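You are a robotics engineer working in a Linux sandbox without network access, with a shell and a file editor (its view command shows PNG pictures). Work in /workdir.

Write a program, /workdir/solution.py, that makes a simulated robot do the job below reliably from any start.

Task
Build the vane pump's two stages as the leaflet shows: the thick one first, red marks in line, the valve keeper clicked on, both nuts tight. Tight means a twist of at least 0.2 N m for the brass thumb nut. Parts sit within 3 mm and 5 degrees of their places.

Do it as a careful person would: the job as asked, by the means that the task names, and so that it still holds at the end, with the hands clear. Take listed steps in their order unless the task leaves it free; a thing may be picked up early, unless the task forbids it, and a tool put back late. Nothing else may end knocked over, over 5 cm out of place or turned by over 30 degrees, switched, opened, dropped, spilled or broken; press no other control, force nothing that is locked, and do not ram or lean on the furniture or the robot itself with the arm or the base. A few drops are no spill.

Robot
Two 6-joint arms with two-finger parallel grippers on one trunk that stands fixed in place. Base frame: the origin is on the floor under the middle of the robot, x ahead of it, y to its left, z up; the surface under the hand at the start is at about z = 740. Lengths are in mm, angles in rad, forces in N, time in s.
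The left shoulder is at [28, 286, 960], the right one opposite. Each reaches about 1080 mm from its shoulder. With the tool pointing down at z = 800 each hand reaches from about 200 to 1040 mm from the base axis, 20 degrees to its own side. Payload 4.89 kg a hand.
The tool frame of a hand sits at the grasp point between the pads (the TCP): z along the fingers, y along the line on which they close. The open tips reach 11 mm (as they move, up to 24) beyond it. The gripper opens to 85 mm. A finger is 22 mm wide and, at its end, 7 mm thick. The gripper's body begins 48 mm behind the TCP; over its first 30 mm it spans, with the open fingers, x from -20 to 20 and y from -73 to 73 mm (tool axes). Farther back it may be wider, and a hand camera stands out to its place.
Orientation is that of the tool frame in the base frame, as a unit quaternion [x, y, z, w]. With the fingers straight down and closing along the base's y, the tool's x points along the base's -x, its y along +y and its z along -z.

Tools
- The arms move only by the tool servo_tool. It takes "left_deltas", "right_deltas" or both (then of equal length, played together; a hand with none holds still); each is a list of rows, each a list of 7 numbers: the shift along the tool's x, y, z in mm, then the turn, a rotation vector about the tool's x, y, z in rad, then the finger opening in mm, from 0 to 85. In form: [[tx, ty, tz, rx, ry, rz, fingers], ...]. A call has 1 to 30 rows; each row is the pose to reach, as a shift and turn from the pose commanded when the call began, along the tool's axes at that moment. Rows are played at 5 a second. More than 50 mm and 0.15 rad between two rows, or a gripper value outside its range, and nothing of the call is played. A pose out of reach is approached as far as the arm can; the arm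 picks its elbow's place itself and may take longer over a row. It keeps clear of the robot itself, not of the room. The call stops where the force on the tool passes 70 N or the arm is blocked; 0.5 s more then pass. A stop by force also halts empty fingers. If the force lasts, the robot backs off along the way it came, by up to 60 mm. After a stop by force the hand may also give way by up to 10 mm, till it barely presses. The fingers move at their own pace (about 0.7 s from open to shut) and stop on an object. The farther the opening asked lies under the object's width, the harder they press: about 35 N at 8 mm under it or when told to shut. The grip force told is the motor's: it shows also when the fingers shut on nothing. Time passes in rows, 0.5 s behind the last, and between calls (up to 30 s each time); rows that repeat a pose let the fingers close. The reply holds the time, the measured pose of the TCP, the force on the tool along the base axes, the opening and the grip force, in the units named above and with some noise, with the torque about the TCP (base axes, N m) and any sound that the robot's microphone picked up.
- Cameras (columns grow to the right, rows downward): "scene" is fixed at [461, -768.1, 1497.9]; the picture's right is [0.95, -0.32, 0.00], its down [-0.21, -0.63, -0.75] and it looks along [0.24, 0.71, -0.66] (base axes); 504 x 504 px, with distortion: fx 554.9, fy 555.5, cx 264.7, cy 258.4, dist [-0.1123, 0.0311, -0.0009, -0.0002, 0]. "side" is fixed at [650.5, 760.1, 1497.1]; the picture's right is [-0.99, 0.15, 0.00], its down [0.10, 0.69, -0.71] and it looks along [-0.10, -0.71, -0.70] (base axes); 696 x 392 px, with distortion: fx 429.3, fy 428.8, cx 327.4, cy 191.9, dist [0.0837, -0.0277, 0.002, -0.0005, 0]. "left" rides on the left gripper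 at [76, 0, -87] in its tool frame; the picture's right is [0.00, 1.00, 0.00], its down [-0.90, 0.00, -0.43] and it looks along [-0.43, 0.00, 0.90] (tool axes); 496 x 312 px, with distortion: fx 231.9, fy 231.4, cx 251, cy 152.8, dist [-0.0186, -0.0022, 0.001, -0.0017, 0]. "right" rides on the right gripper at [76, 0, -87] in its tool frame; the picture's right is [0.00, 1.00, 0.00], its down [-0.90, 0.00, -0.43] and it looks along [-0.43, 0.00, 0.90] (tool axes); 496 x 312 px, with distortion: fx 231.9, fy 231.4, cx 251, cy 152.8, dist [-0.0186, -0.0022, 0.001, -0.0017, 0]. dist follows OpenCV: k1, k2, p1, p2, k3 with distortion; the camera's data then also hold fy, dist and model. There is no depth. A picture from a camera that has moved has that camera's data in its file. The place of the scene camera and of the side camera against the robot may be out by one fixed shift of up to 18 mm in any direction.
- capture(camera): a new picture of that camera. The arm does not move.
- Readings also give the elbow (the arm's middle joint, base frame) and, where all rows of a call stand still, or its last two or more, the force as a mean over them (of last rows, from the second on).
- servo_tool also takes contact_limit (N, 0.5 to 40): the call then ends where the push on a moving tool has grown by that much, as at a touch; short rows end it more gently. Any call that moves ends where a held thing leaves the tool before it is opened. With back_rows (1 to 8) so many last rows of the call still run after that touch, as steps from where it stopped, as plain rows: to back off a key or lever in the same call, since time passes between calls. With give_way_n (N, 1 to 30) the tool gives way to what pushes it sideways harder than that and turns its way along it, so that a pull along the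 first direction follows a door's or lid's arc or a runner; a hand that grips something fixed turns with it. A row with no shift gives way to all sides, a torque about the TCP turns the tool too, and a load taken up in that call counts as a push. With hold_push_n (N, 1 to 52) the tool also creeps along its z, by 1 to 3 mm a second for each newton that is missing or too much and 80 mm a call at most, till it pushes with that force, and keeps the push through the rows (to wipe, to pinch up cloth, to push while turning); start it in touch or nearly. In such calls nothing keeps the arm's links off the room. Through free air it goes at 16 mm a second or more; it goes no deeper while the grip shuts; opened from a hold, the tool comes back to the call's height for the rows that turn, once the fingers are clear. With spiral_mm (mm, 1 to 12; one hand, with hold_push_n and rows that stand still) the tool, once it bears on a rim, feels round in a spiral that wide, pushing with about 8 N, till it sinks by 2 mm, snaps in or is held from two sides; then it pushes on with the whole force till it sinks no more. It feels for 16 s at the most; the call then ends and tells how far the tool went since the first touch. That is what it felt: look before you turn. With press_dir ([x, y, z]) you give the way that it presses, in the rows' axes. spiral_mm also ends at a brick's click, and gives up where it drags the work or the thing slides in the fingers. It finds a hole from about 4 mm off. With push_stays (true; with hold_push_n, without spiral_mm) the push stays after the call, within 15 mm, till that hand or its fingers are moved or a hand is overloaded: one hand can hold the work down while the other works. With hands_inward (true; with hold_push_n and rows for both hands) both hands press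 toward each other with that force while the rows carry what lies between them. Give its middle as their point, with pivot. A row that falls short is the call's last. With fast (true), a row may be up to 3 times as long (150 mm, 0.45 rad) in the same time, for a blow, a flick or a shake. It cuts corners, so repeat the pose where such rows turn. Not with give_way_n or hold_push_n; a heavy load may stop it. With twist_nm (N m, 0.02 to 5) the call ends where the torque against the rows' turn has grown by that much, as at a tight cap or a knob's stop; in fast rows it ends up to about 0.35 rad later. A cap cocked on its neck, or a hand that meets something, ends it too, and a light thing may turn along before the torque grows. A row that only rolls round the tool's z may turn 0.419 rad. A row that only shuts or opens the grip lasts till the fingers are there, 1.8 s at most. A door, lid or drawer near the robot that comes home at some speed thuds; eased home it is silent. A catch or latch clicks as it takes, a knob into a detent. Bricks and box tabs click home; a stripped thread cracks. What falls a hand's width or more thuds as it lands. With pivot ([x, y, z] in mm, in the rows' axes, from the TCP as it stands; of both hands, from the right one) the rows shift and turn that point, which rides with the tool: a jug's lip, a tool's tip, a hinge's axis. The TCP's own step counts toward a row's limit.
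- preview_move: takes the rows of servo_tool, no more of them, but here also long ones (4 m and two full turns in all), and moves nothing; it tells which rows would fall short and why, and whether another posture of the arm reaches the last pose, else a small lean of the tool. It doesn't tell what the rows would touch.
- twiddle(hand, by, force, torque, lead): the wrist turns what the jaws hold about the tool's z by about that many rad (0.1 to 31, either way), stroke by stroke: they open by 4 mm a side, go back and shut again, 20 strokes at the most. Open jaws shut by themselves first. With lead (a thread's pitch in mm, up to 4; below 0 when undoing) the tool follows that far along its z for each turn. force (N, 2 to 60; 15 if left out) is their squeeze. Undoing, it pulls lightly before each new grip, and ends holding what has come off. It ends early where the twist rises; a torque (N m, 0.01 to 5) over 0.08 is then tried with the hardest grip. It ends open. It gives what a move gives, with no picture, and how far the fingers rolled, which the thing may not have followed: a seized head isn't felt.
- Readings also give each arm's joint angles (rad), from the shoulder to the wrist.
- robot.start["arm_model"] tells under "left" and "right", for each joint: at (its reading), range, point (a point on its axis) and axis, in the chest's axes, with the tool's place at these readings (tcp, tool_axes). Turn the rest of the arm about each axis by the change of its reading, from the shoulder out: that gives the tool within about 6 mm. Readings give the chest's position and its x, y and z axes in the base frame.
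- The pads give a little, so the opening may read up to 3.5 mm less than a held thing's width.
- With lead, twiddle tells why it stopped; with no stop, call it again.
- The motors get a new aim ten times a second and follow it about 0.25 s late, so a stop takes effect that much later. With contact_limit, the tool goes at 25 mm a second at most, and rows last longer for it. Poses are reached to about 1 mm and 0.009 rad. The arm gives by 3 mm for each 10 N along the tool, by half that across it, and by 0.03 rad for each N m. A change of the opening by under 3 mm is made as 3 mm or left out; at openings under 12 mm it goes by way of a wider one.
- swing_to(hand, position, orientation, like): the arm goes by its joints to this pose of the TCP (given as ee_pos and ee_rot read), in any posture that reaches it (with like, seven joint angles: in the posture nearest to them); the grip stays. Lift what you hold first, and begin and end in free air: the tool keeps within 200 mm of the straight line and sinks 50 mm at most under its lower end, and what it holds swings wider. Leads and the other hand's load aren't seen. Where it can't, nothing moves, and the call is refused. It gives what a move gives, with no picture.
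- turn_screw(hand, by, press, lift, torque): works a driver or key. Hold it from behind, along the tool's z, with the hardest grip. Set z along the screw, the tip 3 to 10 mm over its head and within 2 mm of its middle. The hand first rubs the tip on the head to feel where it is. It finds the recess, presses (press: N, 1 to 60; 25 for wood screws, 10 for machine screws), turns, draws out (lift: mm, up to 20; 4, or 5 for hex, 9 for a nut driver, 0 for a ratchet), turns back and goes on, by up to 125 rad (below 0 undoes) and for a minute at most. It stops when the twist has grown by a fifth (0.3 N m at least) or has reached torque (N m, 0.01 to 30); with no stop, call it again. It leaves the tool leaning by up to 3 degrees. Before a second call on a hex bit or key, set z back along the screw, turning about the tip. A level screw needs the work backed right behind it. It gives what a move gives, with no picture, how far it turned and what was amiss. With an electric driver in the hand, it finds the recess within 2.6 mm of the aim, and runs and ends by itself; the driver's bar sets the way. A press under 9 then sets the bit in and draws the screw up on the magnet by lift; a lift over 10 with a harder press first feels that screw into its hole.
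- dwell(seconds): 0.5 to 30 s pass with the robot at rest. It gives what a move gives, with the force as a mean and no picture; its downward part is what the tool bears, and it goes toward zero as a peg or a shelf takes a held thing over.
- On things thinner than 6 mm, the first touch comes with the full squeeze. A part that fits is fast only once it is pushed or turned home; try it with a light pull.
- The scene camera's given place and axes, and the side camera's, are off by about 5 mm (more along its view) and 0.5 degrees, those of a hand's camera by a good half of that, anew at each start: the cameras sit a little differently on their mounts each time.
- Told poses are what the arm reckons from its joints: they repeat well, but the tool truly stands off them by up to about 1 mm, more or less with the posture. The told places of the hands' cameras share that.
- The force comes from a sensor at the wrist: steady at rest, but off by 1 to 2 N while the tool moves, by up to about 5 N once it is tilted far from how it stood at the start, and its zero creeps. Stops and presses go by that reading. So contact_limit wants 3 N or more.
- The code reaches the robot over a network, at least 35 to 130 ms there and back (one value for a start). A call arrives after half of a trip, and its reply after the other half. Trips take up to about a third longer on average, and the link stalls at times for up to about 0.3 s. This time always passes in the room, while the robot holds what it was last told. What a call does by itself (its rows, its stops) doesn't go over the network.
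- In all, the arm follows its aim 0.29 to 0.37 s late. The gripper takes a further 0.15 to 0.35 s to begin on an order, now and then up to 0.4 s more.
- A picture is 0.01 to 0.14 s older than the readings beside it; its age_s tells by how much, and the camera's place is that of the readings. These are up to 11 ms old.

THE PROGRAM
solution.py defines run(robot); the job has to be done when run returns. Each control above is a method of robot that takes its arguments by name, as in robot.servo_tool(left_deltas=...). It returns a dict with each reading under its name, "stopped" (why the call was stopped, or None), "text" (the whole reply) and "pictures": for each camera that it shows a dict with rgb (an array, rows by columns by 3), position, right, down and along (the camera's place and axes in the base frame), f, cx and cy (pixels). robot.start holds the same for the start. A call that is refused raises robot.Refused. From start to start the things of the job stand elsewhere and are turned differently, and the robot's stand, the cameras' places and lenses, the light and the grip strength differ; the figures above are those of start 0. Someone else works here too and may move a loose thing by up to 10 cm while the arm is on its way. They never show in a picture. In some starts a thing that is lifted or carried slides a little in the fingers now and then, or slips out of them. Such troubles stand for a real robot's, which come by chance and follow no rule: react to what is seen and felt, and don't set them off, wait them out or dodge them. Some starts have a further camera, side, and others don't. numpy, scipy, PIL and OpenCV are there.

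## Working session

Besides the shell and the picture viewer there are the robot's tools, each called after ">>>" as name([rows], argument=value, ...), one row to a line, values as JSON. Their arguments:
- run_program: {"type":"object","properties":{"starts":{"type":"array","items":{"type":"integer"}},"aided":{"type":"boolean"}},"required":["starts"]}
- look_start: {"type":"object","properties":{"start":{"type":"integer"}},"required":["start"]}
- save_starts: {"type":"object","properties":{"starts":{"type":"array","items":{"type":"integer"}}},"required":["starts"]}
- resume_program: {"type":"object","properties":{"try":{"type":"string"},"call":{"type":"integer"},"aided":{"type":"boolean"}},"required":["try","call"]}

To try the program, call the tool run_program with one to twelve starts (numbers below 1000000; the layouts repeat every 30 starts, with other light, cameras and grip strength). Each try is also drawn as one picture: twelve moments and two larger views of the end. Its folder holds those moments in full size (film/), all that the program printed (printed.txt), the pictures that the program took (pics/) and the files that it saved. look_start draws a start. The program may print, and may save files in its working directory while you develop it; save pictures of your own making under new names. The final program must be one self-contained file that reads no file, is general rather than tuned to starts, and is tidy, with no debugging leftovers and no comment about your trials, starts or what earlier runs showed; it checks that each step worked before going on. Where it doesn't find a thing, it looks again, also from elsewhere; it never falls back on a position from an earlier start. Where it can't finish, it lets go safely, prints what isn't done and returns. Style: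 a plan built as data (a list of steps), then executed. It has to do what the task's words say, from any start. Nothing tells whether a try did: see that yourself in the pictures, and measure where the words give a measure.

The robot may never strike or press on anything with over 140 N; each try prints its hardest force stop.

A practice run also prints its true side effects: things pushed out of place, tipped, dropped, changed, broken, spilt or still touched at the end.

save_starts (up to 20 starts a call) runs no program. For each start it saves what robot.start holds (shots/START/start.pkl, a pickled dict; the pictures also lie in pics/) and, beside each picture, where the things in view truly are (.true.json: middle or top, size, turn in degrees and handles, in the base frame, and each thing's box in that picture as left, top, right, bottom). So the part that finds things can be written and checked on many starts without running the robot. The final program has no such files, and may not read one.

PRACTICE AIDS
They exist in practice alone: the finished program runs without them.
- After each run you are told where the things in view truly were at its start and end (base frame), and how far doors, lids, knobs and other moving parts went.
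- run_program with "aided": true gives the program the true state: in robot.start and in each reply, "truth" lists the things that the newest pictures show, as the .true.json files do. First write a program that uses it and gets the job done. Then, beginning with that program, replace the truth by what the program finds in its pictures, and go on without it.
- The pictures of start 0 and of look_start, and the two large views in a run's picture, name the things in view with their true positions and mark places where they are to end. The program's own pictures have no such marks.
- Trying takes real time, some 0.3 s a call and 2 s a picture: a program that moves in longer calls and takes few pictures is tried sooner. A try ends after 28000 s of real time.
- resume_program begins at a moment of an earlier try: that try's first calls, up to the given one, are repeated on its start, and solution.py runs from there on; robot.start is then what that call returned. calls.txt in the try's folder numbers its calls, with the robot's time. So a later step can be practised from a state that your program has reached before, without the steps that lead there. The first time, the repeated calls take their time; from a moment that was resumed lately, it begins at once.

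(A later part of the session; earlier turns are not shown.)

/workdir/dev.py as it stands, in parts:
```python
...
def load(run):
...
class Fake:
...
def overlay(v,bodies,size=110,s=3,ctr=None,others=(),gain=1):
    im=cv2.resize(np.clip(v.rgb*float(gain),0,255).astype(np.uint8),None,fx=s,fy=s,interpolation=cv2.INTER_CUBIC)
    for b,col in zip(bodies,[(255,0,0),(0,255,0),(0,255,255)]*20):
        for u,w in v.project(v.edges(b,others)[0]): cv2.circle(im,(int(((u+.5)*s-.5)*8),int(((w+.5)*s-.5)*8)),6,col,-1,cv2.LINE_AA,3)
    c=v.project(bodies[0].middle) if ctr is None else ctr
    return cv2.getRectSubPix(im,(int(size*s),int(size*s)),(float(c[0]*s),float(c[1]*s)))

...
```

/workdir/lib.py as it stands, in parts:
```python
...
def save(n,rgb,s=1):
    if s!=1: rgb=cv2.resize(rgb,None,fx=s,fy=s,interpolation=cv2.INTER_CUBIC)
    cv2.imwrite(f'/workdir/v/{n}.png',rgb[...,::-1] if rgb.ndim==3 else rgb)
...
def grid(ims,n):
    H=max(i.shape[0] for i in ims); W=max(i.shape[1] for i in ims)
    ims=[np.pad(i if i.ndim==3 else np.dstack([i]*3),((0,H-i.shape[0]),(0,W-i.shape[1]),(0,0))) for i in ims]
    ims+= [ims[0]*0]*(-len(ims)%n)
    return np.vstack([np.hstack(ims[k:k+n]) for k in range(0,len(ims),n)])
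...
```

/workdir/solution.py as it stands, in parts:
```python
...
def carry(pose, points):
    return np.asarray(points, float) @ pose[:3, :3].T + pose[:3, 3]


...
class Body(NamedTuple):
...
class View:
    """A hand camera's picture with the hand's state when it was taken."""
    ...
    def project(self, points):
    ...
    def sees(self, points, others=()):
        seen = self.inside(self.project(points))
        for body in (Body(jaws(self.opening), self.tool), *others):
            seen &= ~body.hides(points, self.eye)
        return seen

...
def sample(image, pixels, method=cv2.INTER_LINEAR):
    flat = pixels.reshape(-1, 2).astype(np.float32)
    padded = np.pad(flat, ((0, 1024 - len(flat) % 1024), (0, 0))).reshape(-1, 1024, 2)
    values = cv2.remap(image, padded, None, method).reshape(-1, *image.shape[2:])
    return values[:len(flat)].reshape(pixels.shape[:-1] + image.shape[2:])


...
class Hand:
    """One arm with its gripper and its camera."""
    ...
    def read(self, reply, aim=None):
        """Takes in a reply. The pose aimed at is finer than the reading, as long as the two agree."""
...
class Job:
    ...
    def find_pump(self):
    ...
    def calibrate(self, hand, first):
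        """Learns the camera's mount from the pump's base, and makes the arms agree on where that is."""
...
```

```bash
cd /workdir; cut -c1-170 runs/017_start0/log.txt | grep -v "^grip\|^open" | head -75; grep -A3 "stator" runs/017_start[12]/log.txt | grep "hover\|===" | cut -c1-120
```

```text
stock [('thin stator', [564.0, -514.0, 749.0], np.float64(0.27)), ('long vane', [483.0, -172.0, 761.0], np.float64(0.43)), ('long vane', [495.0, -210.0, 761.0], np.float6
===== thick stator call 54
hold left 45.4 rolls [np.float64(1.8), np.float64(-1.2)] lean 0.0
hover 0.76 0 [-0.1, 1.3, -0.3]
gauge [0.0, 0.2, -0.2] [0.0, 0.3, 0.1] 0.67 TRUE [1.0, -1.6, 0.3] yaw 0 tilt 0
gauge [-0.0, -0.0, -0.0] [-0.0, -0.2, 0.1] 0.67 TRUE [0.8, -0.1, -0.2] yaw 0 tilt 1
lower False [-0.2, -0.2, 0.1] [1.0, -0.1, -2.8] []
placed [-0.1, 0.6, -0.0] 0.54 TRUE [0.2, 0.2, 0.0] yaw 0 tilt 0
===== thick rotor call 71
hold left 2.6 rolls [np.float64(1.0), np.float64(-1.2)] lean -0.0
hover 0.69 0.0 [-0.1, 0.8, -0.0]
gauge [0.1, 0.3, -0.1] [0.0, -0.2, 0.0] 0.61 TRUE [0.4, -2.3, 0.1] yaw 0 tilt 0
gauge [-0.1, -0.0, 0.3] [0.0, 0.3, 0.0] 0.58 TRUE [0.6, 0.1, 0.5] yaw 0 tilt 0
lower False [-0.2, -0.3, -0.0] [1.0, -0.3, -1.4] []
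placed [0.0, 0.0, 0.0] 0.0 TRUE [-0.3, -0.8, 0.2] yaw 0 tilt 0
===== long vane call 90
hold right 4.0 rolls [np.float64(-1.5), np.float64(1.1)] lean 0.03
hover 0.62 0.0 [-0.0, -0.8, -0.2]
gauge [-0.4, 0.0, -0.1] [0.0, 0.0, -0.0] 0.33 TRUE [-0.5, 0.8, 0.1] yaw -180 tilt 1
gauge [-0.1, 0.0, 0.1] [-0.0, -0.1, -0.0] 0.32 TRUE [0.4, -1.6, 0.1] yaw -180 tilt 1
lower True [-0.2, 0.3, 13.5] [0.0, 0.1, -0.3] []
spiral [-1.3, -1.9, -3.1] [0.4, -0.2, 7.1] None
placed [0.0, 0.0, 0.0] 0.0 TRUE [-0.2, -0.5, 0.5] yaw 179 tilt 0
===== long vane call 110
hold right 2.9 rolls [np.float64(-1.5), np.float64(1.1)] lean 0.03
hover 0.63 0.0 [0.1, -0.8, -0.1]
gauge [-1.0, 0.2, -0.1] [0.0, 0.0, 0.0] 0.45 TRUE [0.1, 0.8, 1.1] yaw 0 tilt 1
gauge [-0.1, 0.2, 0.1] [0.0, -0.2, 0.0] 0.47 TRUE [0.3, -2.3, 1.0] yaw 0 tilt 1
lower False [-1.1, 0.7, -0.1] [0.5, 0.3, 0.3] []
placed [0.0, 0.0, 0.0] 0.0 TRUE [-0.3, -0.1, 0.5] yaw 0 tilt 0
===== middle plate call 129
hold left 2.7 rolls [np.float64(0.2), np.float64(-1.2)] lean 0.0
hover 0.71 0.0 [0.8, -0.0, -0.2]
gauge [-0.3, 0.3, 0.1] [-0.0, -0.1, 0.1] 0.75 TRUE [-0.4, -1.9, 0.3] yaw 0 tilt 0
gauge [-0.0, -0.0, 0.1] [0.0, -0.0, 0.0] 0.66 TRUE [0.6, 0.4, 0.3] yaw 0 tilt 0
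lower True [-0.4, -0.2, 63.5] [1.3, -1.6, -2.1] []
spiral [-0.2, -1.4, -0.5] [0.7, -0.7, 1.1] stopped in row 3 (left hand): it sank and bears again, or is held from two sides; the commanded pose is now the measured one
placed [0.4, -0.8, -0.4] 0.62 TRUE [0.2, -0.8, 0.0] yaw 0 tilt 0
===== thin stator call 148
hold left 1.6 rolls [np.float64(2.2), np.float64(-1.2)] lean 0.0
hover 0.72 0 [-0.2, 0.5, -0.2]
gauge [-0.4, 0.3, 0.3] [-0.0, -0.1, 0.1] 0.68 TRUE [0.5, -1.8, 0.7] yaw 0 tilt 0
gauge [0.6, 0.1, 2.7] [-0.0, -0.0, 0.0] 0.55 TRUE [0.1, -0.7, -1.0] yaw 0 tilt 0
lower True [0.5, 0.0, 1.4] [1.1, -1.3, -1.9] []
placed [0.6, 0.3, 0.1] 0.52 TRUE [0.2, -0.8, 0.0] yaw 0 tilt 0
===== thin rotor call 166
hold left 2.8 rolls [np.float64(1.5), np.float64(-1.2)] lean 0.0
hover 0.81 0.0 [0.1, 0.5, 0.1]
gauge [-0.3, 0.3, -0.2] [-0.0, -0.2, 0.0] 0.63 TRUE [0.9, -1.9, -0.9] yaw -179 tilt 0
gauge [-0.2, -0.0, 0.3] [0.0, 0.3, -0.0] 0.5 TRUE [0.8, 0.2, 0.1] yaw -180 tilt 0
lower False [0.5, -0.4, 0.4] [0.9, -1.1, 0.0] []
placed [0.0, 0.0, 0.0] 0.0 TRUE [-0.3, -0.8, 0.2] yaw -178 tilt 0
===== short vane call 184
hold right 3.9 rolls [np.float64(-0.1), np.float64(1.1)] lean 0.03
hover 0.62 0.0 [1.0, -0.1, -0.1]
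gauge [-0.3, 0.1, 0.0] [0.0, -0.0, -0.0] 0.34 TRUE [-1.1, -0.9, 0.7] yaw 179 tilt 1
gauge [0.0, 0.0, 0.1] [0.0, 0.0, -0.0] 0.2 TRUE [0.7, -1.9, 0.7] yaw -180 tilt 1
lower False [0.1, 0.2, 0.3] [0.5, 0.0, -0.1] []
placed [0.0, 0.0, 0.0] 0.0 TRUE [0.8, -1.5, 0.5] yaw -179 tilt 0
===== short vane call 201
hold right 2.8 rolls [np.float64(-0.2), np.float64(1.1)] lean 0.03
hover 0.72 0.0 [0.7, -0.1, -0.0]
gauge [-0.3, -0.1, -0.0] [-0.0, 0.1, -0.0] 0.45 TRUE [-1.1, -0.4, -0.2] yaw 0 tilt 2
gauge [-0.0, -0.1, 0.1] [0.0, -0.1, 0.0] 0.5 TRUE [0.7, -1.8, 0.3] yaw 0 tilt 2
lower False [-0.1, 0.1, 0.4] [0.7, 0.2, 0.3] []
placed [0.0, 0.0, 0.0] 0.0 TRUE [-0.3, -0.1, 0.5] yaw 4 tilt 0
===== end plate call 217
hold left 2.9 rolls [np.float64(-0.0), np.float64(-1.2)] lean 0.0
hover 0.68 0.0 [0.4, -0.1, -0.3]
gauge [-0.6, 0.3, 0.1] [0.0, -0.2, 0.1] 0.64 TRUE [-0.7, -1.5, -0.1] yaw 0 tilt 0
gauge [-0.2, -0.1, 0.2] [0.0, 0.0, -0.0] 0.47 TRUE [0.1, 0.2, 0.3] yaw 0 tilt 0
lower True [0.2, -0.5, 35.5] [0.4, -1.4, -1.4] []
spiral [-0.2, -1.9, -1.7] [1.2, -1.0, 5.1] None
placed [0.5, -0.9, -0.6] 0.5 TRUE [0.2, -0.8, 0.0] yaw 1 tilt 0
===== exhaust valve call 236
runs/017_start1/log.txt:===== thick stator call 54
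runs/017_start1/log.txt-hover 0.76 0 [0.1, -0.0, -0.1]
runs/017_start1/log.txt:===== thin stator call 148
runs/017_start1/log.txt-hover 0.75 0 [0.2, 0.0, -0.2]
runs/017_start2/log.txt:===== thick stator call 54
runs/017_start2/log.txt-hover 0.72 0 [0.6, -0.2, -0.1]
runs/017_start2/log.txt:===== thin stator call 142
runs/017_start2/log.txt-hover 0.77 0 [0.8, -0.1, -0.4]
```

```bash
cd /workdir; cat >> dev.py <<'E'

def noted(run):
    """(note, view) pairs with the hands calibrated as in the run"""
    import solution as S
    R=load(run); H={s:S.Hand(Fake(R[0][2]),s) for s in('left','right')}
    out=[]; note=None; cal={'left':[],'right':[]}; job=S.Job(Fake(R[0][2])); job.hands=list(H.values()); job.find_pump()
    for n,kw,r in R[1:]:
        if n=='note': note=kw
        elif n=='capture':
            h=H[kw['camera']]; v=S.View(h,r['pictures'][h.side]); v.truth=r.get('truth',[]); cal[h.side].append(v)
            if len(cal[h.side])==5:
                it=iter(cal[h.side]); job.look_from=lambda *a: next(it); job.calibrate(h,h.side=='right')
            if note: out.append((note,v)); note=None
        else:
            for h in H.values(): h.read(r)
    return job,out
E
cat > t10.py <<'E'
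import solution as S, numpy as np
from dev import *
ims=[]
for run in ('017_start0','017_start1','017_start2'):
    job,N=noted(run)
    for n,v in N:
        if n['label']=='hover' and 'stator' in n['name']:
            b=S.Body([k for k in S.KINDS if k.name==n['name']][0].shape,n['pose'])
            pts=S.carry(b.pose,[(x, side * y, b.shape.height) for side in(-1,1) for x in (0,) for y in (24, 25.5, 27)])
            print(v.sees(pts),S.sample(v.tint,v.project(pts))[:,0].round(2))
            ims.append(overlay(v,[b],170,2.5,gain=1.4))
save('a',grid(ims,3))
E
python t10.py
```

```text
[ True  True  True  True  True  True] [-0.01 -0.01  0.01 -0.02 -0.02 -0.01]
[ True  True  True  True  True  True] [-0.02 -0.01  0.   -0.01 -0.02 -0.02]
[ True  True  True  True  True  True] [-0.01 -0.01 -0.01 -0.01 -0.03 -0.01]
[ True  True  True  True  True  True] [-0.02 -0.02 -0.01 -0.01 -0.01 -0.02]
[ True  True  True  True  True  True] [-0.01 -0.01 -0.01 -0.01 -0.01 -0.01]
[ True  True  True  True  True  True] [-0.03 -0.03 -0.03 -0.02 -0.02 -0.01]
[ True  True  True  True  True  True] [-0.01 -0.02 -0.02 -0.03 -0.04 -0.03]
```

View /workdir/v/a.png

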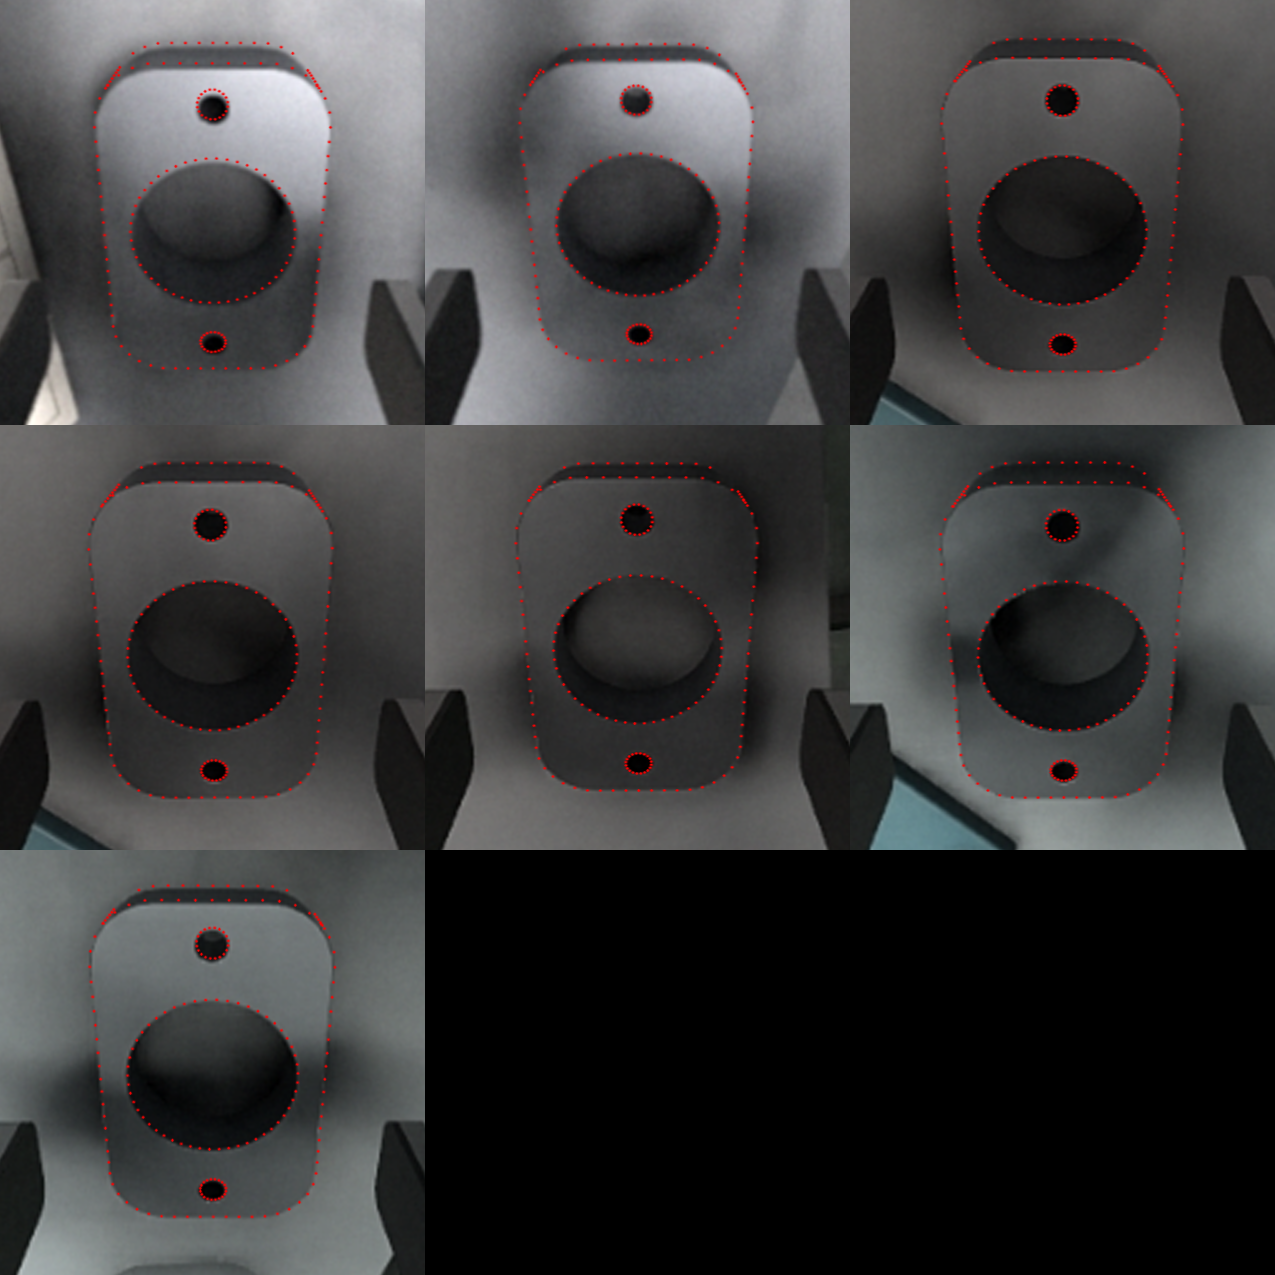

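```bash
cd /workdir; ls; wc -l src/*; cat mk.sh; cat src/10_geom.py
```

```text
calib.pkl
dev.py
lib.py
log.txt
m1.py
m2.py
m3.py
m4.py
mk.sh
mot.py
pics
runs
shots
solution.py
src
st.py
start0
t1.py
t10.py
t2.py
t3.py
t4.py
t5.py
t6.py
t7.py
t8.py
t9.py
v
  264 src/10_geom.py
  169 src/20_view.py
   77 src/30_parts.py
  140 src/35_search.py
   94 src/40_hand.py
   54 src/50_plan.py
  375 src/60_job.py
   63 src/dev_rec.py
  122 src/x_exp1.py
   24 src/x_run.py
 1382 total
cat src/10_geom.py src/20_view.py src/30_parts.py src/35_search.py src/40_hand.py src/50_plan.py src/60_job.py src/dev_rec.py > solution.py
import itertools
from dataclasses import dataclass, field
from functools import cache, cached_property
from typing import NamedTuple

import cv2
import numpy as np
from numpy.linalg import inv, norm
from scipy import fft, ndimage
from scipy.spatial.transform import Rotation

TABLE = 740.0
X, Y, Z = np.eye(3)


# ---------------------------------------------------------------- poses (4 x 4 matrices)

def shift(x=0.0, y=0.0, z=0.0):
    pose = np.eye(4)
    pose[:3, 3] = x, y, z
    return pose


def turn(vector):
    pose = np.eye(4)
    pose[:3, :3] = Rotation.from_rotvec(vector).as_matrix()
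    return pose


def placed(x, y, z, yaw=0.0):
    return shift(x, y, z) @ turn(yaw * Z)


def raised(pose, by):
    return shift(0, 0, by) @ pose


def at_height(pose, z):
    return raised(pose, z - pose[2, 3])


def apart(first, second):
    """Distance and angle between two poses."""
    return norm(first[:3, 3] - second[:3, 3]), norm(turn_of(inv(first) @ second))


def carry(pose, points):
    return np.asarray(points, float) @ pose[:3, :3].T + pose[:3, 3]


def nudged(pose, twist, about):
    """The pose, turned about a point and shifted, both along the base axes."""
    return shift(*(about + twist[:3])) @ turn(twist[3:]) @ shift(*-about) @ pose


def turn_of(pose):
    return Rotation.from_matrix(pose[:3, :3]).as_rotvec()


def yaw_of(pose):
    return np.arctan2(pose[1, 0], pose[0, 0])


def wrap(angle):
    return (angle + np.pi) % (2 * np.pi) - np.pi


def unit(vector):
    return vector / (norm(vector, axis=-1, keepdims=True) + 1e-9)


DOWN = turn(np.pi * Y)


# ---------------------------------------------------------------- shapes

class Solid(NamedTuple):
    """A prism along z: a rectangle of half sizes a, b whose corners have the radius r."""
    a: float
    b: float
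    r: float
    z0: float
    z1: float
    x: float = 0.0
    y: float = 0.0

    def across(self, points):
        """Signed distance from the outline, seen along z."""
        u = abs(points[..., 0] - self.x) - self.a + self.r
        v = abs(points[..., 1] - self.y) - self.b + self.r
        return np.hypot(u.clip(0), v.clip(0)) + np.maximum(u, v).clip(None, 0) - self.r

    def distance(self, points):
        across, along = self.across(points), np.maximum(self.z0 - points[..., 2], points[..., 2] - self.z1)
        return np.hypot(across.clip(0), along.clip(0)) + np.maximum(across, along).clip(None, 0)

    def farthest(self, direction):
        return (self.x, self.y) + np.sign(direction) * (self.a - self.r, self.b - self.r) + self.r * direction

    def corners(self):
        return np.array(list(itertools.product(
            (self.x - self.a, self.x + self.a), (self.y - self.b, self.y + self.b), (self.z0, self.z1))))

    def hides(self, points, eye):
        way = eye - points + 1e-9
        low, high = self.corners()[[0, -1]]
        first, second = (low + 0.05 - points) / way, (high - 0.05 - points) / way
        enter = np.minimum(first, second).max(1).clip(0)
        leave = np.maximum(first, second).min(1).clip(None, 1)
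        along = np.linspace(enter, leave, 7)[..., None]
        return (enter < leave) & (self.across(points + along * way).min(0) < -0.1)


def disc(r, z0, z1, x=0.0, y=0.0):
    return Solid(r, r, r, z0, z1, x, y)


def block(x0, x1, y0, y1, z0, z1):
    return Solid(abs(x1 - x0) / 2, abs(y1 - y0) / 2, 0.3, z0, z1, (x0 + x1) / 2, (y0 + y1) / 2)


@cache
def outline(solid):
    """Evenly spaced points of a solid's outline, and the outward directions there."""
    angles = (np.arange(200) + 0.5) * np.pi / 100
    path = solid.farthest(np.c_[np.cos(angles), np.sin(angles)])
    path = np.vstack([path, path[:1]])
    length = np.r_[0, norm(np.diff(path, axis=0), axis=1).cumsum()]
    count = 4 * round(np.sqrt(length[-1]) * 1.1)
    at = (np.arange(count) + 0.5) * length[-1] / count
    points = np.c_[np.interp(at, length, path[:, 0]), np.interp(at, length, path[:, 1])]
    outward = np.c_[[solid.across(points + step) - solid.across(points - step) for step in 0.05 * np.eye(2)]].T
    return points, unit(outward)


@dataclass(frozen=True)
class Shape:
    """Solids, and holes or prints of which only the rims are seen."""
    solids: tuple
    holes: tuple = ()
    notches: tuple = ()

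    @cached_property
    def height(self):
        return max(solid.z1 for solid in self.solids)

    @cached_property
    def middle(self):
        return np.array([0, 0, self.solids[0].z1 / 2])

    @cached_property
    def radius(self):
        return max(np.hypot(abs(s.x) + s.a - s.r, abs(s.y) + s.b - s.r) + s.r for s in self.solids)

    @cached_property
    def skin(self):
        """Points on the solids' walls."""
        return np.vstack([np.c_[outline(solid)[0], np.full(len(outline(solid)[0]), z)] for solid in self.solids
                          for z in np.linspace(solid.z0, solid.z1, int((solid.z1 - solid.z0) / 15) + 2)])

    @cached_property
    def rims(self):
        """Each rim's solid, points, outward directions and whether a wall stands under it."""
        rims = []
        for solid in self.solids + self.holes + self.notches:
            points, outward = outline(solid)
            keep = np.ones(len(points), bool)
            if solid in self.notches:
                keep = self.solids[0].across(points) < -0.7
            elif solid in self.solids:
                for notch in self.notches:
                    keep &= notch.across(points) > 0.7
            rims.append((solid, points[keep], outward[keep], solid in self.solids))
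        return rims

    def on_top(self, points):
        """Which of the points, seen along z, lie on the first solid's top face."""
        first = self.solids[0]
        taken = [solid.across(points) < 0 for solid in self.solids + self.holes + self.notches
                 if solid != first and solid.z1 >= first.z1]
        return (first.across(points) < 0) & ~np.any(taken, axis=0)

    @cached_property
    def face(self):
        """Points on that top face, away from its rims."""
        first = self.solids[0]
        grid = np.dstack(np.meshgrid(*(np.linspace(-half, half, 9) * 0.85 for half in (first.a, first.b))))
        grid = (grid + (first.x, first.y))[self.on_top(grid + (first.x, first.y))]
        return np.c_[grid, np.full(len(grid), first.z1)]

    def edges(self, eye):
        """Points and directions of the edges that an eye at this place sees."""
        points, along = [], []
        for solid, rim, outward, walled in self.rims:
            sight = eye[:2] - rim
            wall = (sight * outward).sum(1) * (solid.z1 - solid.z0) * walled
            broad = wall > 1.8 * norm(eye - (solid.x, solid.y, solid.z1))
            for z, facing in ((solid.z1, eye[2] > solid.z1), (solid.z0, eye[2] < solid.z0)):
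                keep = broad | facing
                points.append(np.c_[rim, np.full(len(rim), z)][keep])
                along.append(np.c_[-outward[:, 1], outward[:, 0], np.zeros(len(rim))][keep])
            if broad.any():
                count = max(2, round(np.sqrt(solid.z1 - solid.z0) * 1.5))
                heights = solid.z0 + (np.arange(count) + 0.5) / count * (solid.z1 - solid.z0)
                for side in (1, -1):
                    flank = np.array([solid.x, solid.y])
                    for _ in range(3):
                        flank = solid.farthest(unit(flank - eye[:2])[::-1] * (side, -side))
                    points.append(np.c_[np.tile(flank, (count, 1)), heights])
                    along.append(np.tile(Z, (count, 1)))
        points, along = np.vstack(points), np.vstack(along)
        seen = ~self.hides(points, eye)
        return points[seen], along[seen]

    def hides(self, points, eye):
        return np.any([solid.hides(points, eye) for solid in self.solids], axis=0)


class Body(NamedTuple):
    shape: Shape
    pose: np.ndarray

    @property
    def middle(self):
        return carry(self.pose, self.shape.middle)

    def hides(self, points, eye):
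        back = inv(self.pose)
        return self.shape.hides(carry(back, points), carry(back, eye))

    def distance(self, points, far=40.0):
        """Signed distance of the nearest of the points, up to far."""
        points, skin = carry(inv(self.pose), points), self.shape.skin
        points = points[((points > skin.min(0) - far) & (points < skin.max(0) + far)).all(1)]
        return min(solid.distance(points).min(initial=far) for solid in self.shape.solids) if len(points) else far

    def gap(self, others, far=40.0):
        """The least room between this body and the others, up to far."""
        skin, least = carry(self.pose, self.shape.skin), far
        for other in others:
            if norm(skin - other.pose[:3, 3], axis=1).min() < np.hypot(other.shape.radius, other.shape.height) + far:
                least = min(least, other.distance(skin, far), self.distance(carry(other.pose, other.shape.skin), far))
        return least


def tip_reach(opening):
    """How far the finger tips reach beyond the TCP; they swing on an arc."""
    return np.sqrt(57.15 ** 2 - (opening / 2 - 5.1) ** 2) - 32.2


@cache
def jaws(opening):
    """Pads, fingers, links and palm in the tool frame."""
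    tip, half = tip_reach(opening), opening / 2
    fingers = (block(-wide, wide, side * half, side * (half + thick), back, front) for side in (1, -1)
               for wide, thick, back, front in ((11, 7, tip - 12, tip), (11, 14, tip - 42, tip - 12), (14, 32, -48, tip - 42)))
    return Shape((*fingers, block(-15.5, 15.5, -73, 73, -62, -48)))


@cache
def gripper(opening):
    """The jaws with the hand's body, its camera and the wrist."""
    return Shape((*jaws(opening).solids, block(-20, 20, -73, 73, -78, -62), Solid(38, 60, 36, -170, -78),
                  block(38, 100, -24, 24, -125, -70), disc(60, -300, -170)))
```

```bash
cd /workdir; cat src/20_view.py src/30_parts.py
```

```text
# ---------------------------------------------------------------- pictures

class View:
    """A hand camera's picture with the hand's state when it was taken."""

    def __init__(self, hand, picture):
        self.hand, self.rgb = hand, picture["rgb"]
        self.told = shift(*picture["position"])
        self.told[:3, :3] = Rotation.from_matrix(np.c_[picture["right"], picture["down"], picture["along"]]).as_matrix()
        self.opening = round(hand.opening)
        self.focal = np.array([picture["f"], picture.get("fy", picture["f"])])
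        self.centre = np.array([picture["cx"], picture["cy"]])
        self.dist = np.array(picture.get("dist", [0.0] * 5), float)

    @property
    def pose(self):
        return self.hand.frame @ self.told @ self.hand.mount

    @property
    def tool(self):
        return self.hand.frame @ self.told @ inv(CAMERA)

    @property
    def eye(self):
        return self.pose[:3, 3]

    def project(self, points):
        local = carry(inv(self.pose), points)
        depth = local[..., 2].clip(1)
        x, y = (local[..., 0] / depth).clip(-2, 2), (local[..., 1] / depth).clip(-2, 2)
        k1, k2, p1, p2, k3 = self.dist
        r = x * x + y * y
        scale = 1 + r * (k1 + r * (k2 + r * k3))
        bent = np.stack([x * scale + 2 * p1 * x * y + p2 * (r + 2 * x * x),
                         y * scale + 2 * p2 * x * y + p1 * (r + 2 * y * y)], -1)
        return bent * self.focal + self.centre

    def inside(self, pixels):
        return ((pixels > 3) & (pixels < np.array(self.rgb.shape[1::-1]) - 4)).all(-1)

    def sees(self, points, others=()):
        seen = self.inside(self.project(points))
        for body in (Body(jaws(self.opening), self.tool), *others):
            seen &= ~body.hides(points, self.eye)
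        return seen

    @cached_property
    def smooth(self):
        return cv2.GaussianBlur(self.rgb.astype(np.float32), (0, 0), 0.6)

    @cached_property
    def faint(self):
        """For each pixel, the slope of brightness that grain and soft shadows reach."""
        grey = self.smooth.mean(2)
        grain = np.median(abs(cv2.Sobel(grey, -1, 1, 0, scale=1 / 8)))
        return 2.0 * grain + 0.02 * cv2.GaussianBlur(grey, (0, 0), 2)

    @cached_property
    def grain_of_edges(self):
        """For each pixel, a vector of length 0 to 1 at twice the angle of the edge there."""
        gx, gy = (cv2.Sobel(self.smooth, -1, *order, scale=1 / 8) for order in ((1, 0), (0, 1)))
        xx, yy, xy = (gx * gx).mean(2), (gy * gy).mean(2), (gx * gy).mean(2)
        power = xx + yy
        strongest = cv2.dilate(power, np.ones((5, 5), np.uint8))
        return np.dstack([yy - xx, -2 * xy]) / (0.7 * power + 0.3 * strongest + self.faint ** 2)[..., None]

    @cached_property
    def open_sight(self):
        """For each pixel, 1 where the fingers leave the sight free."""
        free = np.pad(np.ones(np.array(self.rgb.shape[:2]) - 4, np.float32), 2)
        for solid in jaws(self.opening).solids:
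            corners = self.project(carry(self.tool, solid.corners())).astype(np.int32)
            cv2.fillConvexPoly(free, cv2.convexHull(corners), 0)
        return cv2.erode(free, np.ones((9, 9), np.uint8), borderValue=1)

    @cached_property
    def tint(self):
        """For each pixel, its hue as a vector, and its brightness; both against the grey table."""
        def against(grey):
            red, green, blue = np.moveaxis(self.smooth / grey, 2, 0)
            bright = (red + green + blue) / 3
            return np.dstack([np.dstack([red - (green + blue) / 2, 0.87 * (green - blue)]) / (bright + 0.15)[..., None], bright])

        grey = np.float32([128, 128, 128])
        for limit in (0.25, 0.12, 0.08):
            grey = np.median(self.smooth[(norm(against(grey)[..., :2], axis=2) < limit) & (self.open_sight > 0)], axis=0)
        return against(grey)

    def edges(self, body, others=()):
        """The body's visible edge points in the base frame, and their directions."""
        points, along = body.shape.edges(carry(inv(body.pose), self.eye))
        points, along = carry(body.pose, points), along @ body.pose[:3, :3].T
        seen = self.sees(points, others)
        return points[seen], along[seen]

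    def agreement(self, points, along):
        """How well the picture's edges run along the given ones, point by point."""
        pixels = self.project(points)
        way = unit(self.project(points + 0.2 * along) - pixels)
        found = sample(self.grain_of_edges, pixels)
        return found[..., 0] * (way[..., 0] ** 2 - way[..., 1] ** 2) + found[..., 1] * 2 * way[..., 0] * way[..., 1]

    def nearest_edges(self, pixels, normals, reach):
        """Distance along each normal to the best edge within reach, and how distinct that is."""
        steps = np.arange(-reach - 1, reach + 1.01, 0.25)
        strip = sample(self.smooth, pixels[:, None] + steps[:, None] * normals[:, None], cv2.INTER_CUBIC)
        slope, steps = norm(strip[:, 4:] - strip[:, :-4], axis=2) / np.sqrt(3), steps[2:-2]
        before, at, after = slope[:, :-2], slope[:, 1:-1], slope[:, 2:]
        merit = at * ((at >= before) & (at >= after)) * np.exp(-(steps[1:-1] / reach) ** 2)
        best = np.arange(len(pixels)), merit.argmax(1)
        between = 0.5 * (before - after)[best] / np.minimum((before - 2 * at + after)[best], -1e-6)
        strength = at[best] ** 2 * (merit[best] > 0)
        return (steps[1:-1][best[1]] + 0.25 * between.clip(-1, 1),
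                strength / (strength + 4 * sample(self.faint, pixels) ** 2 + 1e-6))


def sample(image, pixels, method=cv2.INTER_LINEAR):
    flat = pixels.reshape(-1, 2).astype(np.float32)
    padded = np.pad(flat, ((0, 1024 - len(flat) % 1024), (0, 0))).reshape(-1, 1024, 2)
    values = cv2.remap(image, padded, None, method).reshape(-1, *image.shape[2:])
    return values[:len(flat)].reshape(pixels.shape[:-1] + image.shape[2:])


def match(views, body, others=()):
    """The share of the body's edges that the views bear out."""
    found = np.concatenate([view.agreement(*view.edges(body, others)) for view in views])
    return found.sum() / max(len(found), 12)


def freedom(shifts=(), turns=()):
    """The ways in which a pose may be out: shifts and turns, each as long as is likely."""
    return np.array([[*way, 0, 0, 0] for way in shifts] + [[0, 0, 0, *way] for way in turns], float).T


ON_TABLE = freedom((5 * X, 5 * Y, 0.3 * Z), (0.2 * Z,))
MOUNT_ERROR = np.array([3, 3, 3, 0.005, 0.005, 0.005])


def refine(views, body, free=ON_TABLE, others=(), reaches=(4, 3, 2, 1.5, 1.5), calibrate=False):
    """Draws the body's edges onto those of the views. With calibrate, the camera's mount gives too."""
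    count = free.shape[1]
    state = np.zeros(count + 6 * calibrate)
    hand, start, mount = views[0].hand, body, views[0].hand.mount
    for reach in reaches:
        slopes, misses, weights = [], [], []
        for view in views:
            points, along = view.edges(body, others)
            pixels = view.project(points)
            normals = unit(view.project(points + 0.2 * along) - pixels)[:, ::-1] * (1, -1)
            miss, weight = view.nearest_edges(pixels, normals, reach)
            pull = np.stack([((view.project(points + 0.1 * axis) - pixels) * normals).sum(1) for axis in (X, Y, Z)], 1) * 10
            slope = np.c_[pull, np.cross(points - body.middle, pull)] @ free
            if calibrate:
                axes = view.pose[:3, :3]
                slope = np.c_[slope, -np.c_[pull @ axes, np.cross(points - view.eye, pull) @ axes] * MOUNT_ERROR]
            slopes.append(slope), misses.append(miss), weights.append(weight)
        slope, miss, weight = np.vstack(slopes), np.concatenate(misses), np.concatenate(weights)
        step = np.zeros_like(state)
        for scale in reach * np.array([1, 0.5, 0.3, 0.25]):
            trust = weight / (1 + ((miss - slope @ step) / scale) ** 2) / reach ** 2 * 4
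            step = np.linalg.solve(slope.T * trust @ slope + np.eye(len(state)), slope.T @ (trust * miss) - state)
        state += step
        body = Body(body.shape, nudged(start.pose, free @ state[:count], start.middle))
        if calibrate:
            hand.mount = mount @ nudged(np.eye(4), state[count:] * MOUNT_ERROR, np.zeros(3))
    return body



# ---------------------------------------------------------------- the pump and its parts
# The pump's frame lies on the table under the housing: x toward the inlet port, the red marks at -y.

STUD, STUD_TOP, SHAFT_Y, SHAFT_TOP, PIN_Y, PORT_X, BED_TOP = 36.0, 138.0, 3.5, 91.0, -17.0, 82.0, 10.0


class Colour(NamedTuple):
    """A hue and its spread in degrees with its least strength; or, with no hue, a grey."""
    hue: float = None
    spread: float = 0.0
    strength: float = 0.0
    darkest: float = 0.0
    brightest: float = 9.0


GREY, BLACK, WHITE = Colour(), Colour(brightest=0.7), Colour(darkest=1.4)
RED, BROWN, BRASS = Colour(3, 7, 0.5), Colour(18, 7, 0.35), Colour(47, 12, 0.35)
GREEN, TEAL, BLUE = Colour(138, 14, 0.25), Colour(190, 18, 0.13), Colour(215, 14, 0.4)


class Kind(NamedTuple):
    """A sort of thing: its looks, the turn after which it looks the same, and the heights it may stand at."""
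    name: str
    shape: Shape
    colour: Colour
    period: float = 0.0
    floors: tuple = (0,)
    marked: bool = False

    @property
    def turns(self):
        """The turns about its axis that make no difference to it."""
        if self.marked or self.period > np.pi:
            return [np.eye(4)]
        return [turn(yaw * Z) for yaw in np.arange(0, 6.2, self.period or np.pi / 6)]


def plate(height, hole, *more):
    return Shape((Solid(46, 29, 16, 0, height), *more),
                 (disc(3.7, 0, height, STUD), disc(3.7, 0, height, -STUD), hole))


def rotor(height):
    return Shape((disc(17.9, 0, height),), (Solid(4, 5.5, 3.2, 0, height),),
                 (block(7.8, 20, -3, 3, 0, height), block(-20, -7.8, -3, 3, 0, height)))


def ring(radius, bore, height, *more):
    return Shape((disc(radius, max([0] + [solid.z1 for solid in more]), height), *more), (disc(bore, 0, height),))


PUMP = Kind("pump base", Shape(
    (Solid(120, 55, 1, BED_TOP - 0.1, BED_TOP, 15), Solid(50, 29, 16, BED_TOP, 28), disc(14, BED_TOP, 30, PORT_X),
     disc(2.9, 28, STUD_TOP, STUD), disc(2.9, 28, STUD_TOP, -STUD), Solid(3.5, 5, 2.5, 28, SHAFT_TOP, 0, SHAFT_Y)),
    (disc(9, BED_TOP, 30, PORT_X), block(-55, 55, -50.2, -35.8, BED_TOP, BED_TOP + 0.3))), TEAL, 2 * np.pi)
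MARGIN = Kind("leaflet's lower margin", Shape((block(-210, 210, -5, 5, 0, 3),)), WHITE, np.pi)
LEAFLET = Shape((block(-225, 225, -4, 8, 0, 300),))

THICK_STATOR = Kind("thick stator", plate(26, disc(22, 0, 26)), GREY, np.pi, marked=True)
THIN_STATOR = Kind("thin stator", plate(18, disc(22, 0, 18)), GREY, np.pi, marked=True)
MIDDLE_PLATE = Kind("middle plate", plate(10, disc(6.25, 0, 10, 0, SHAFT_Y)), BLACK, 2 * np.pi)
END_PLATE = Kind("end plate", plate(12, disc(6.25, 0, 12, 0, SHAFT_Y), disc(2.5, 12, 30, 0, PIN_Y)), GREY, 2 * np.pi)
BAFFLE = Kind("oil baffle", Shape((Solid(49, 22, 8, 0, 4),), (disc(3.7, 0, 4, STUD), disc(3.7, 0, 4, -STUD))),
              BLUE, np.pi, (14, 0))
THICK_ROTOR = Kind("thick rotor", rotor(25.6), GREY, np.pi)
THIN_ROTOR = Kind("thin rotor", rotor(17.6), GREY, np.pi)
LONG_VANE = Kind("long vane", Shape((block(-6, 6, -2.5, 2.5, 0, 25),)), BROWN, np.pi, (8, 0))
SHORT_VANE = Kind("short vane", Shape((block(-6, 6, -2.5, 2.5, 0, 17),)), BROWN, np.pi)
VALVE = Kind("exhaust valve", ring(6, 3, 11, disc(9.5, 0, 2)), GREEN)
KEEPER = Kind("valve keeper", Shape((disc(7, 0, 12),)), RED)
SLEEVE = Kind("spacer sleeve", ring(7, 3.8, 26), GREY)
NUT = Kind("thumb nut", ring(12.8, 3.3, 16), BRASS)
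STRAINER = Kind("inlet strainer", ring(11, 6.7, 30, disc(8, 0, 22)), BRASS)
KINDS = (THICK_STATOR, THIN_STATOR, MIDDLE_PLATE, END_PLATE, BAFFLE, THICK_ROTOR, THIN_ROTOR,
         LONG_VANE, SHORT_VANE, VALVE, KEEPER, SLEEVE, NUT, STRAINER)
```

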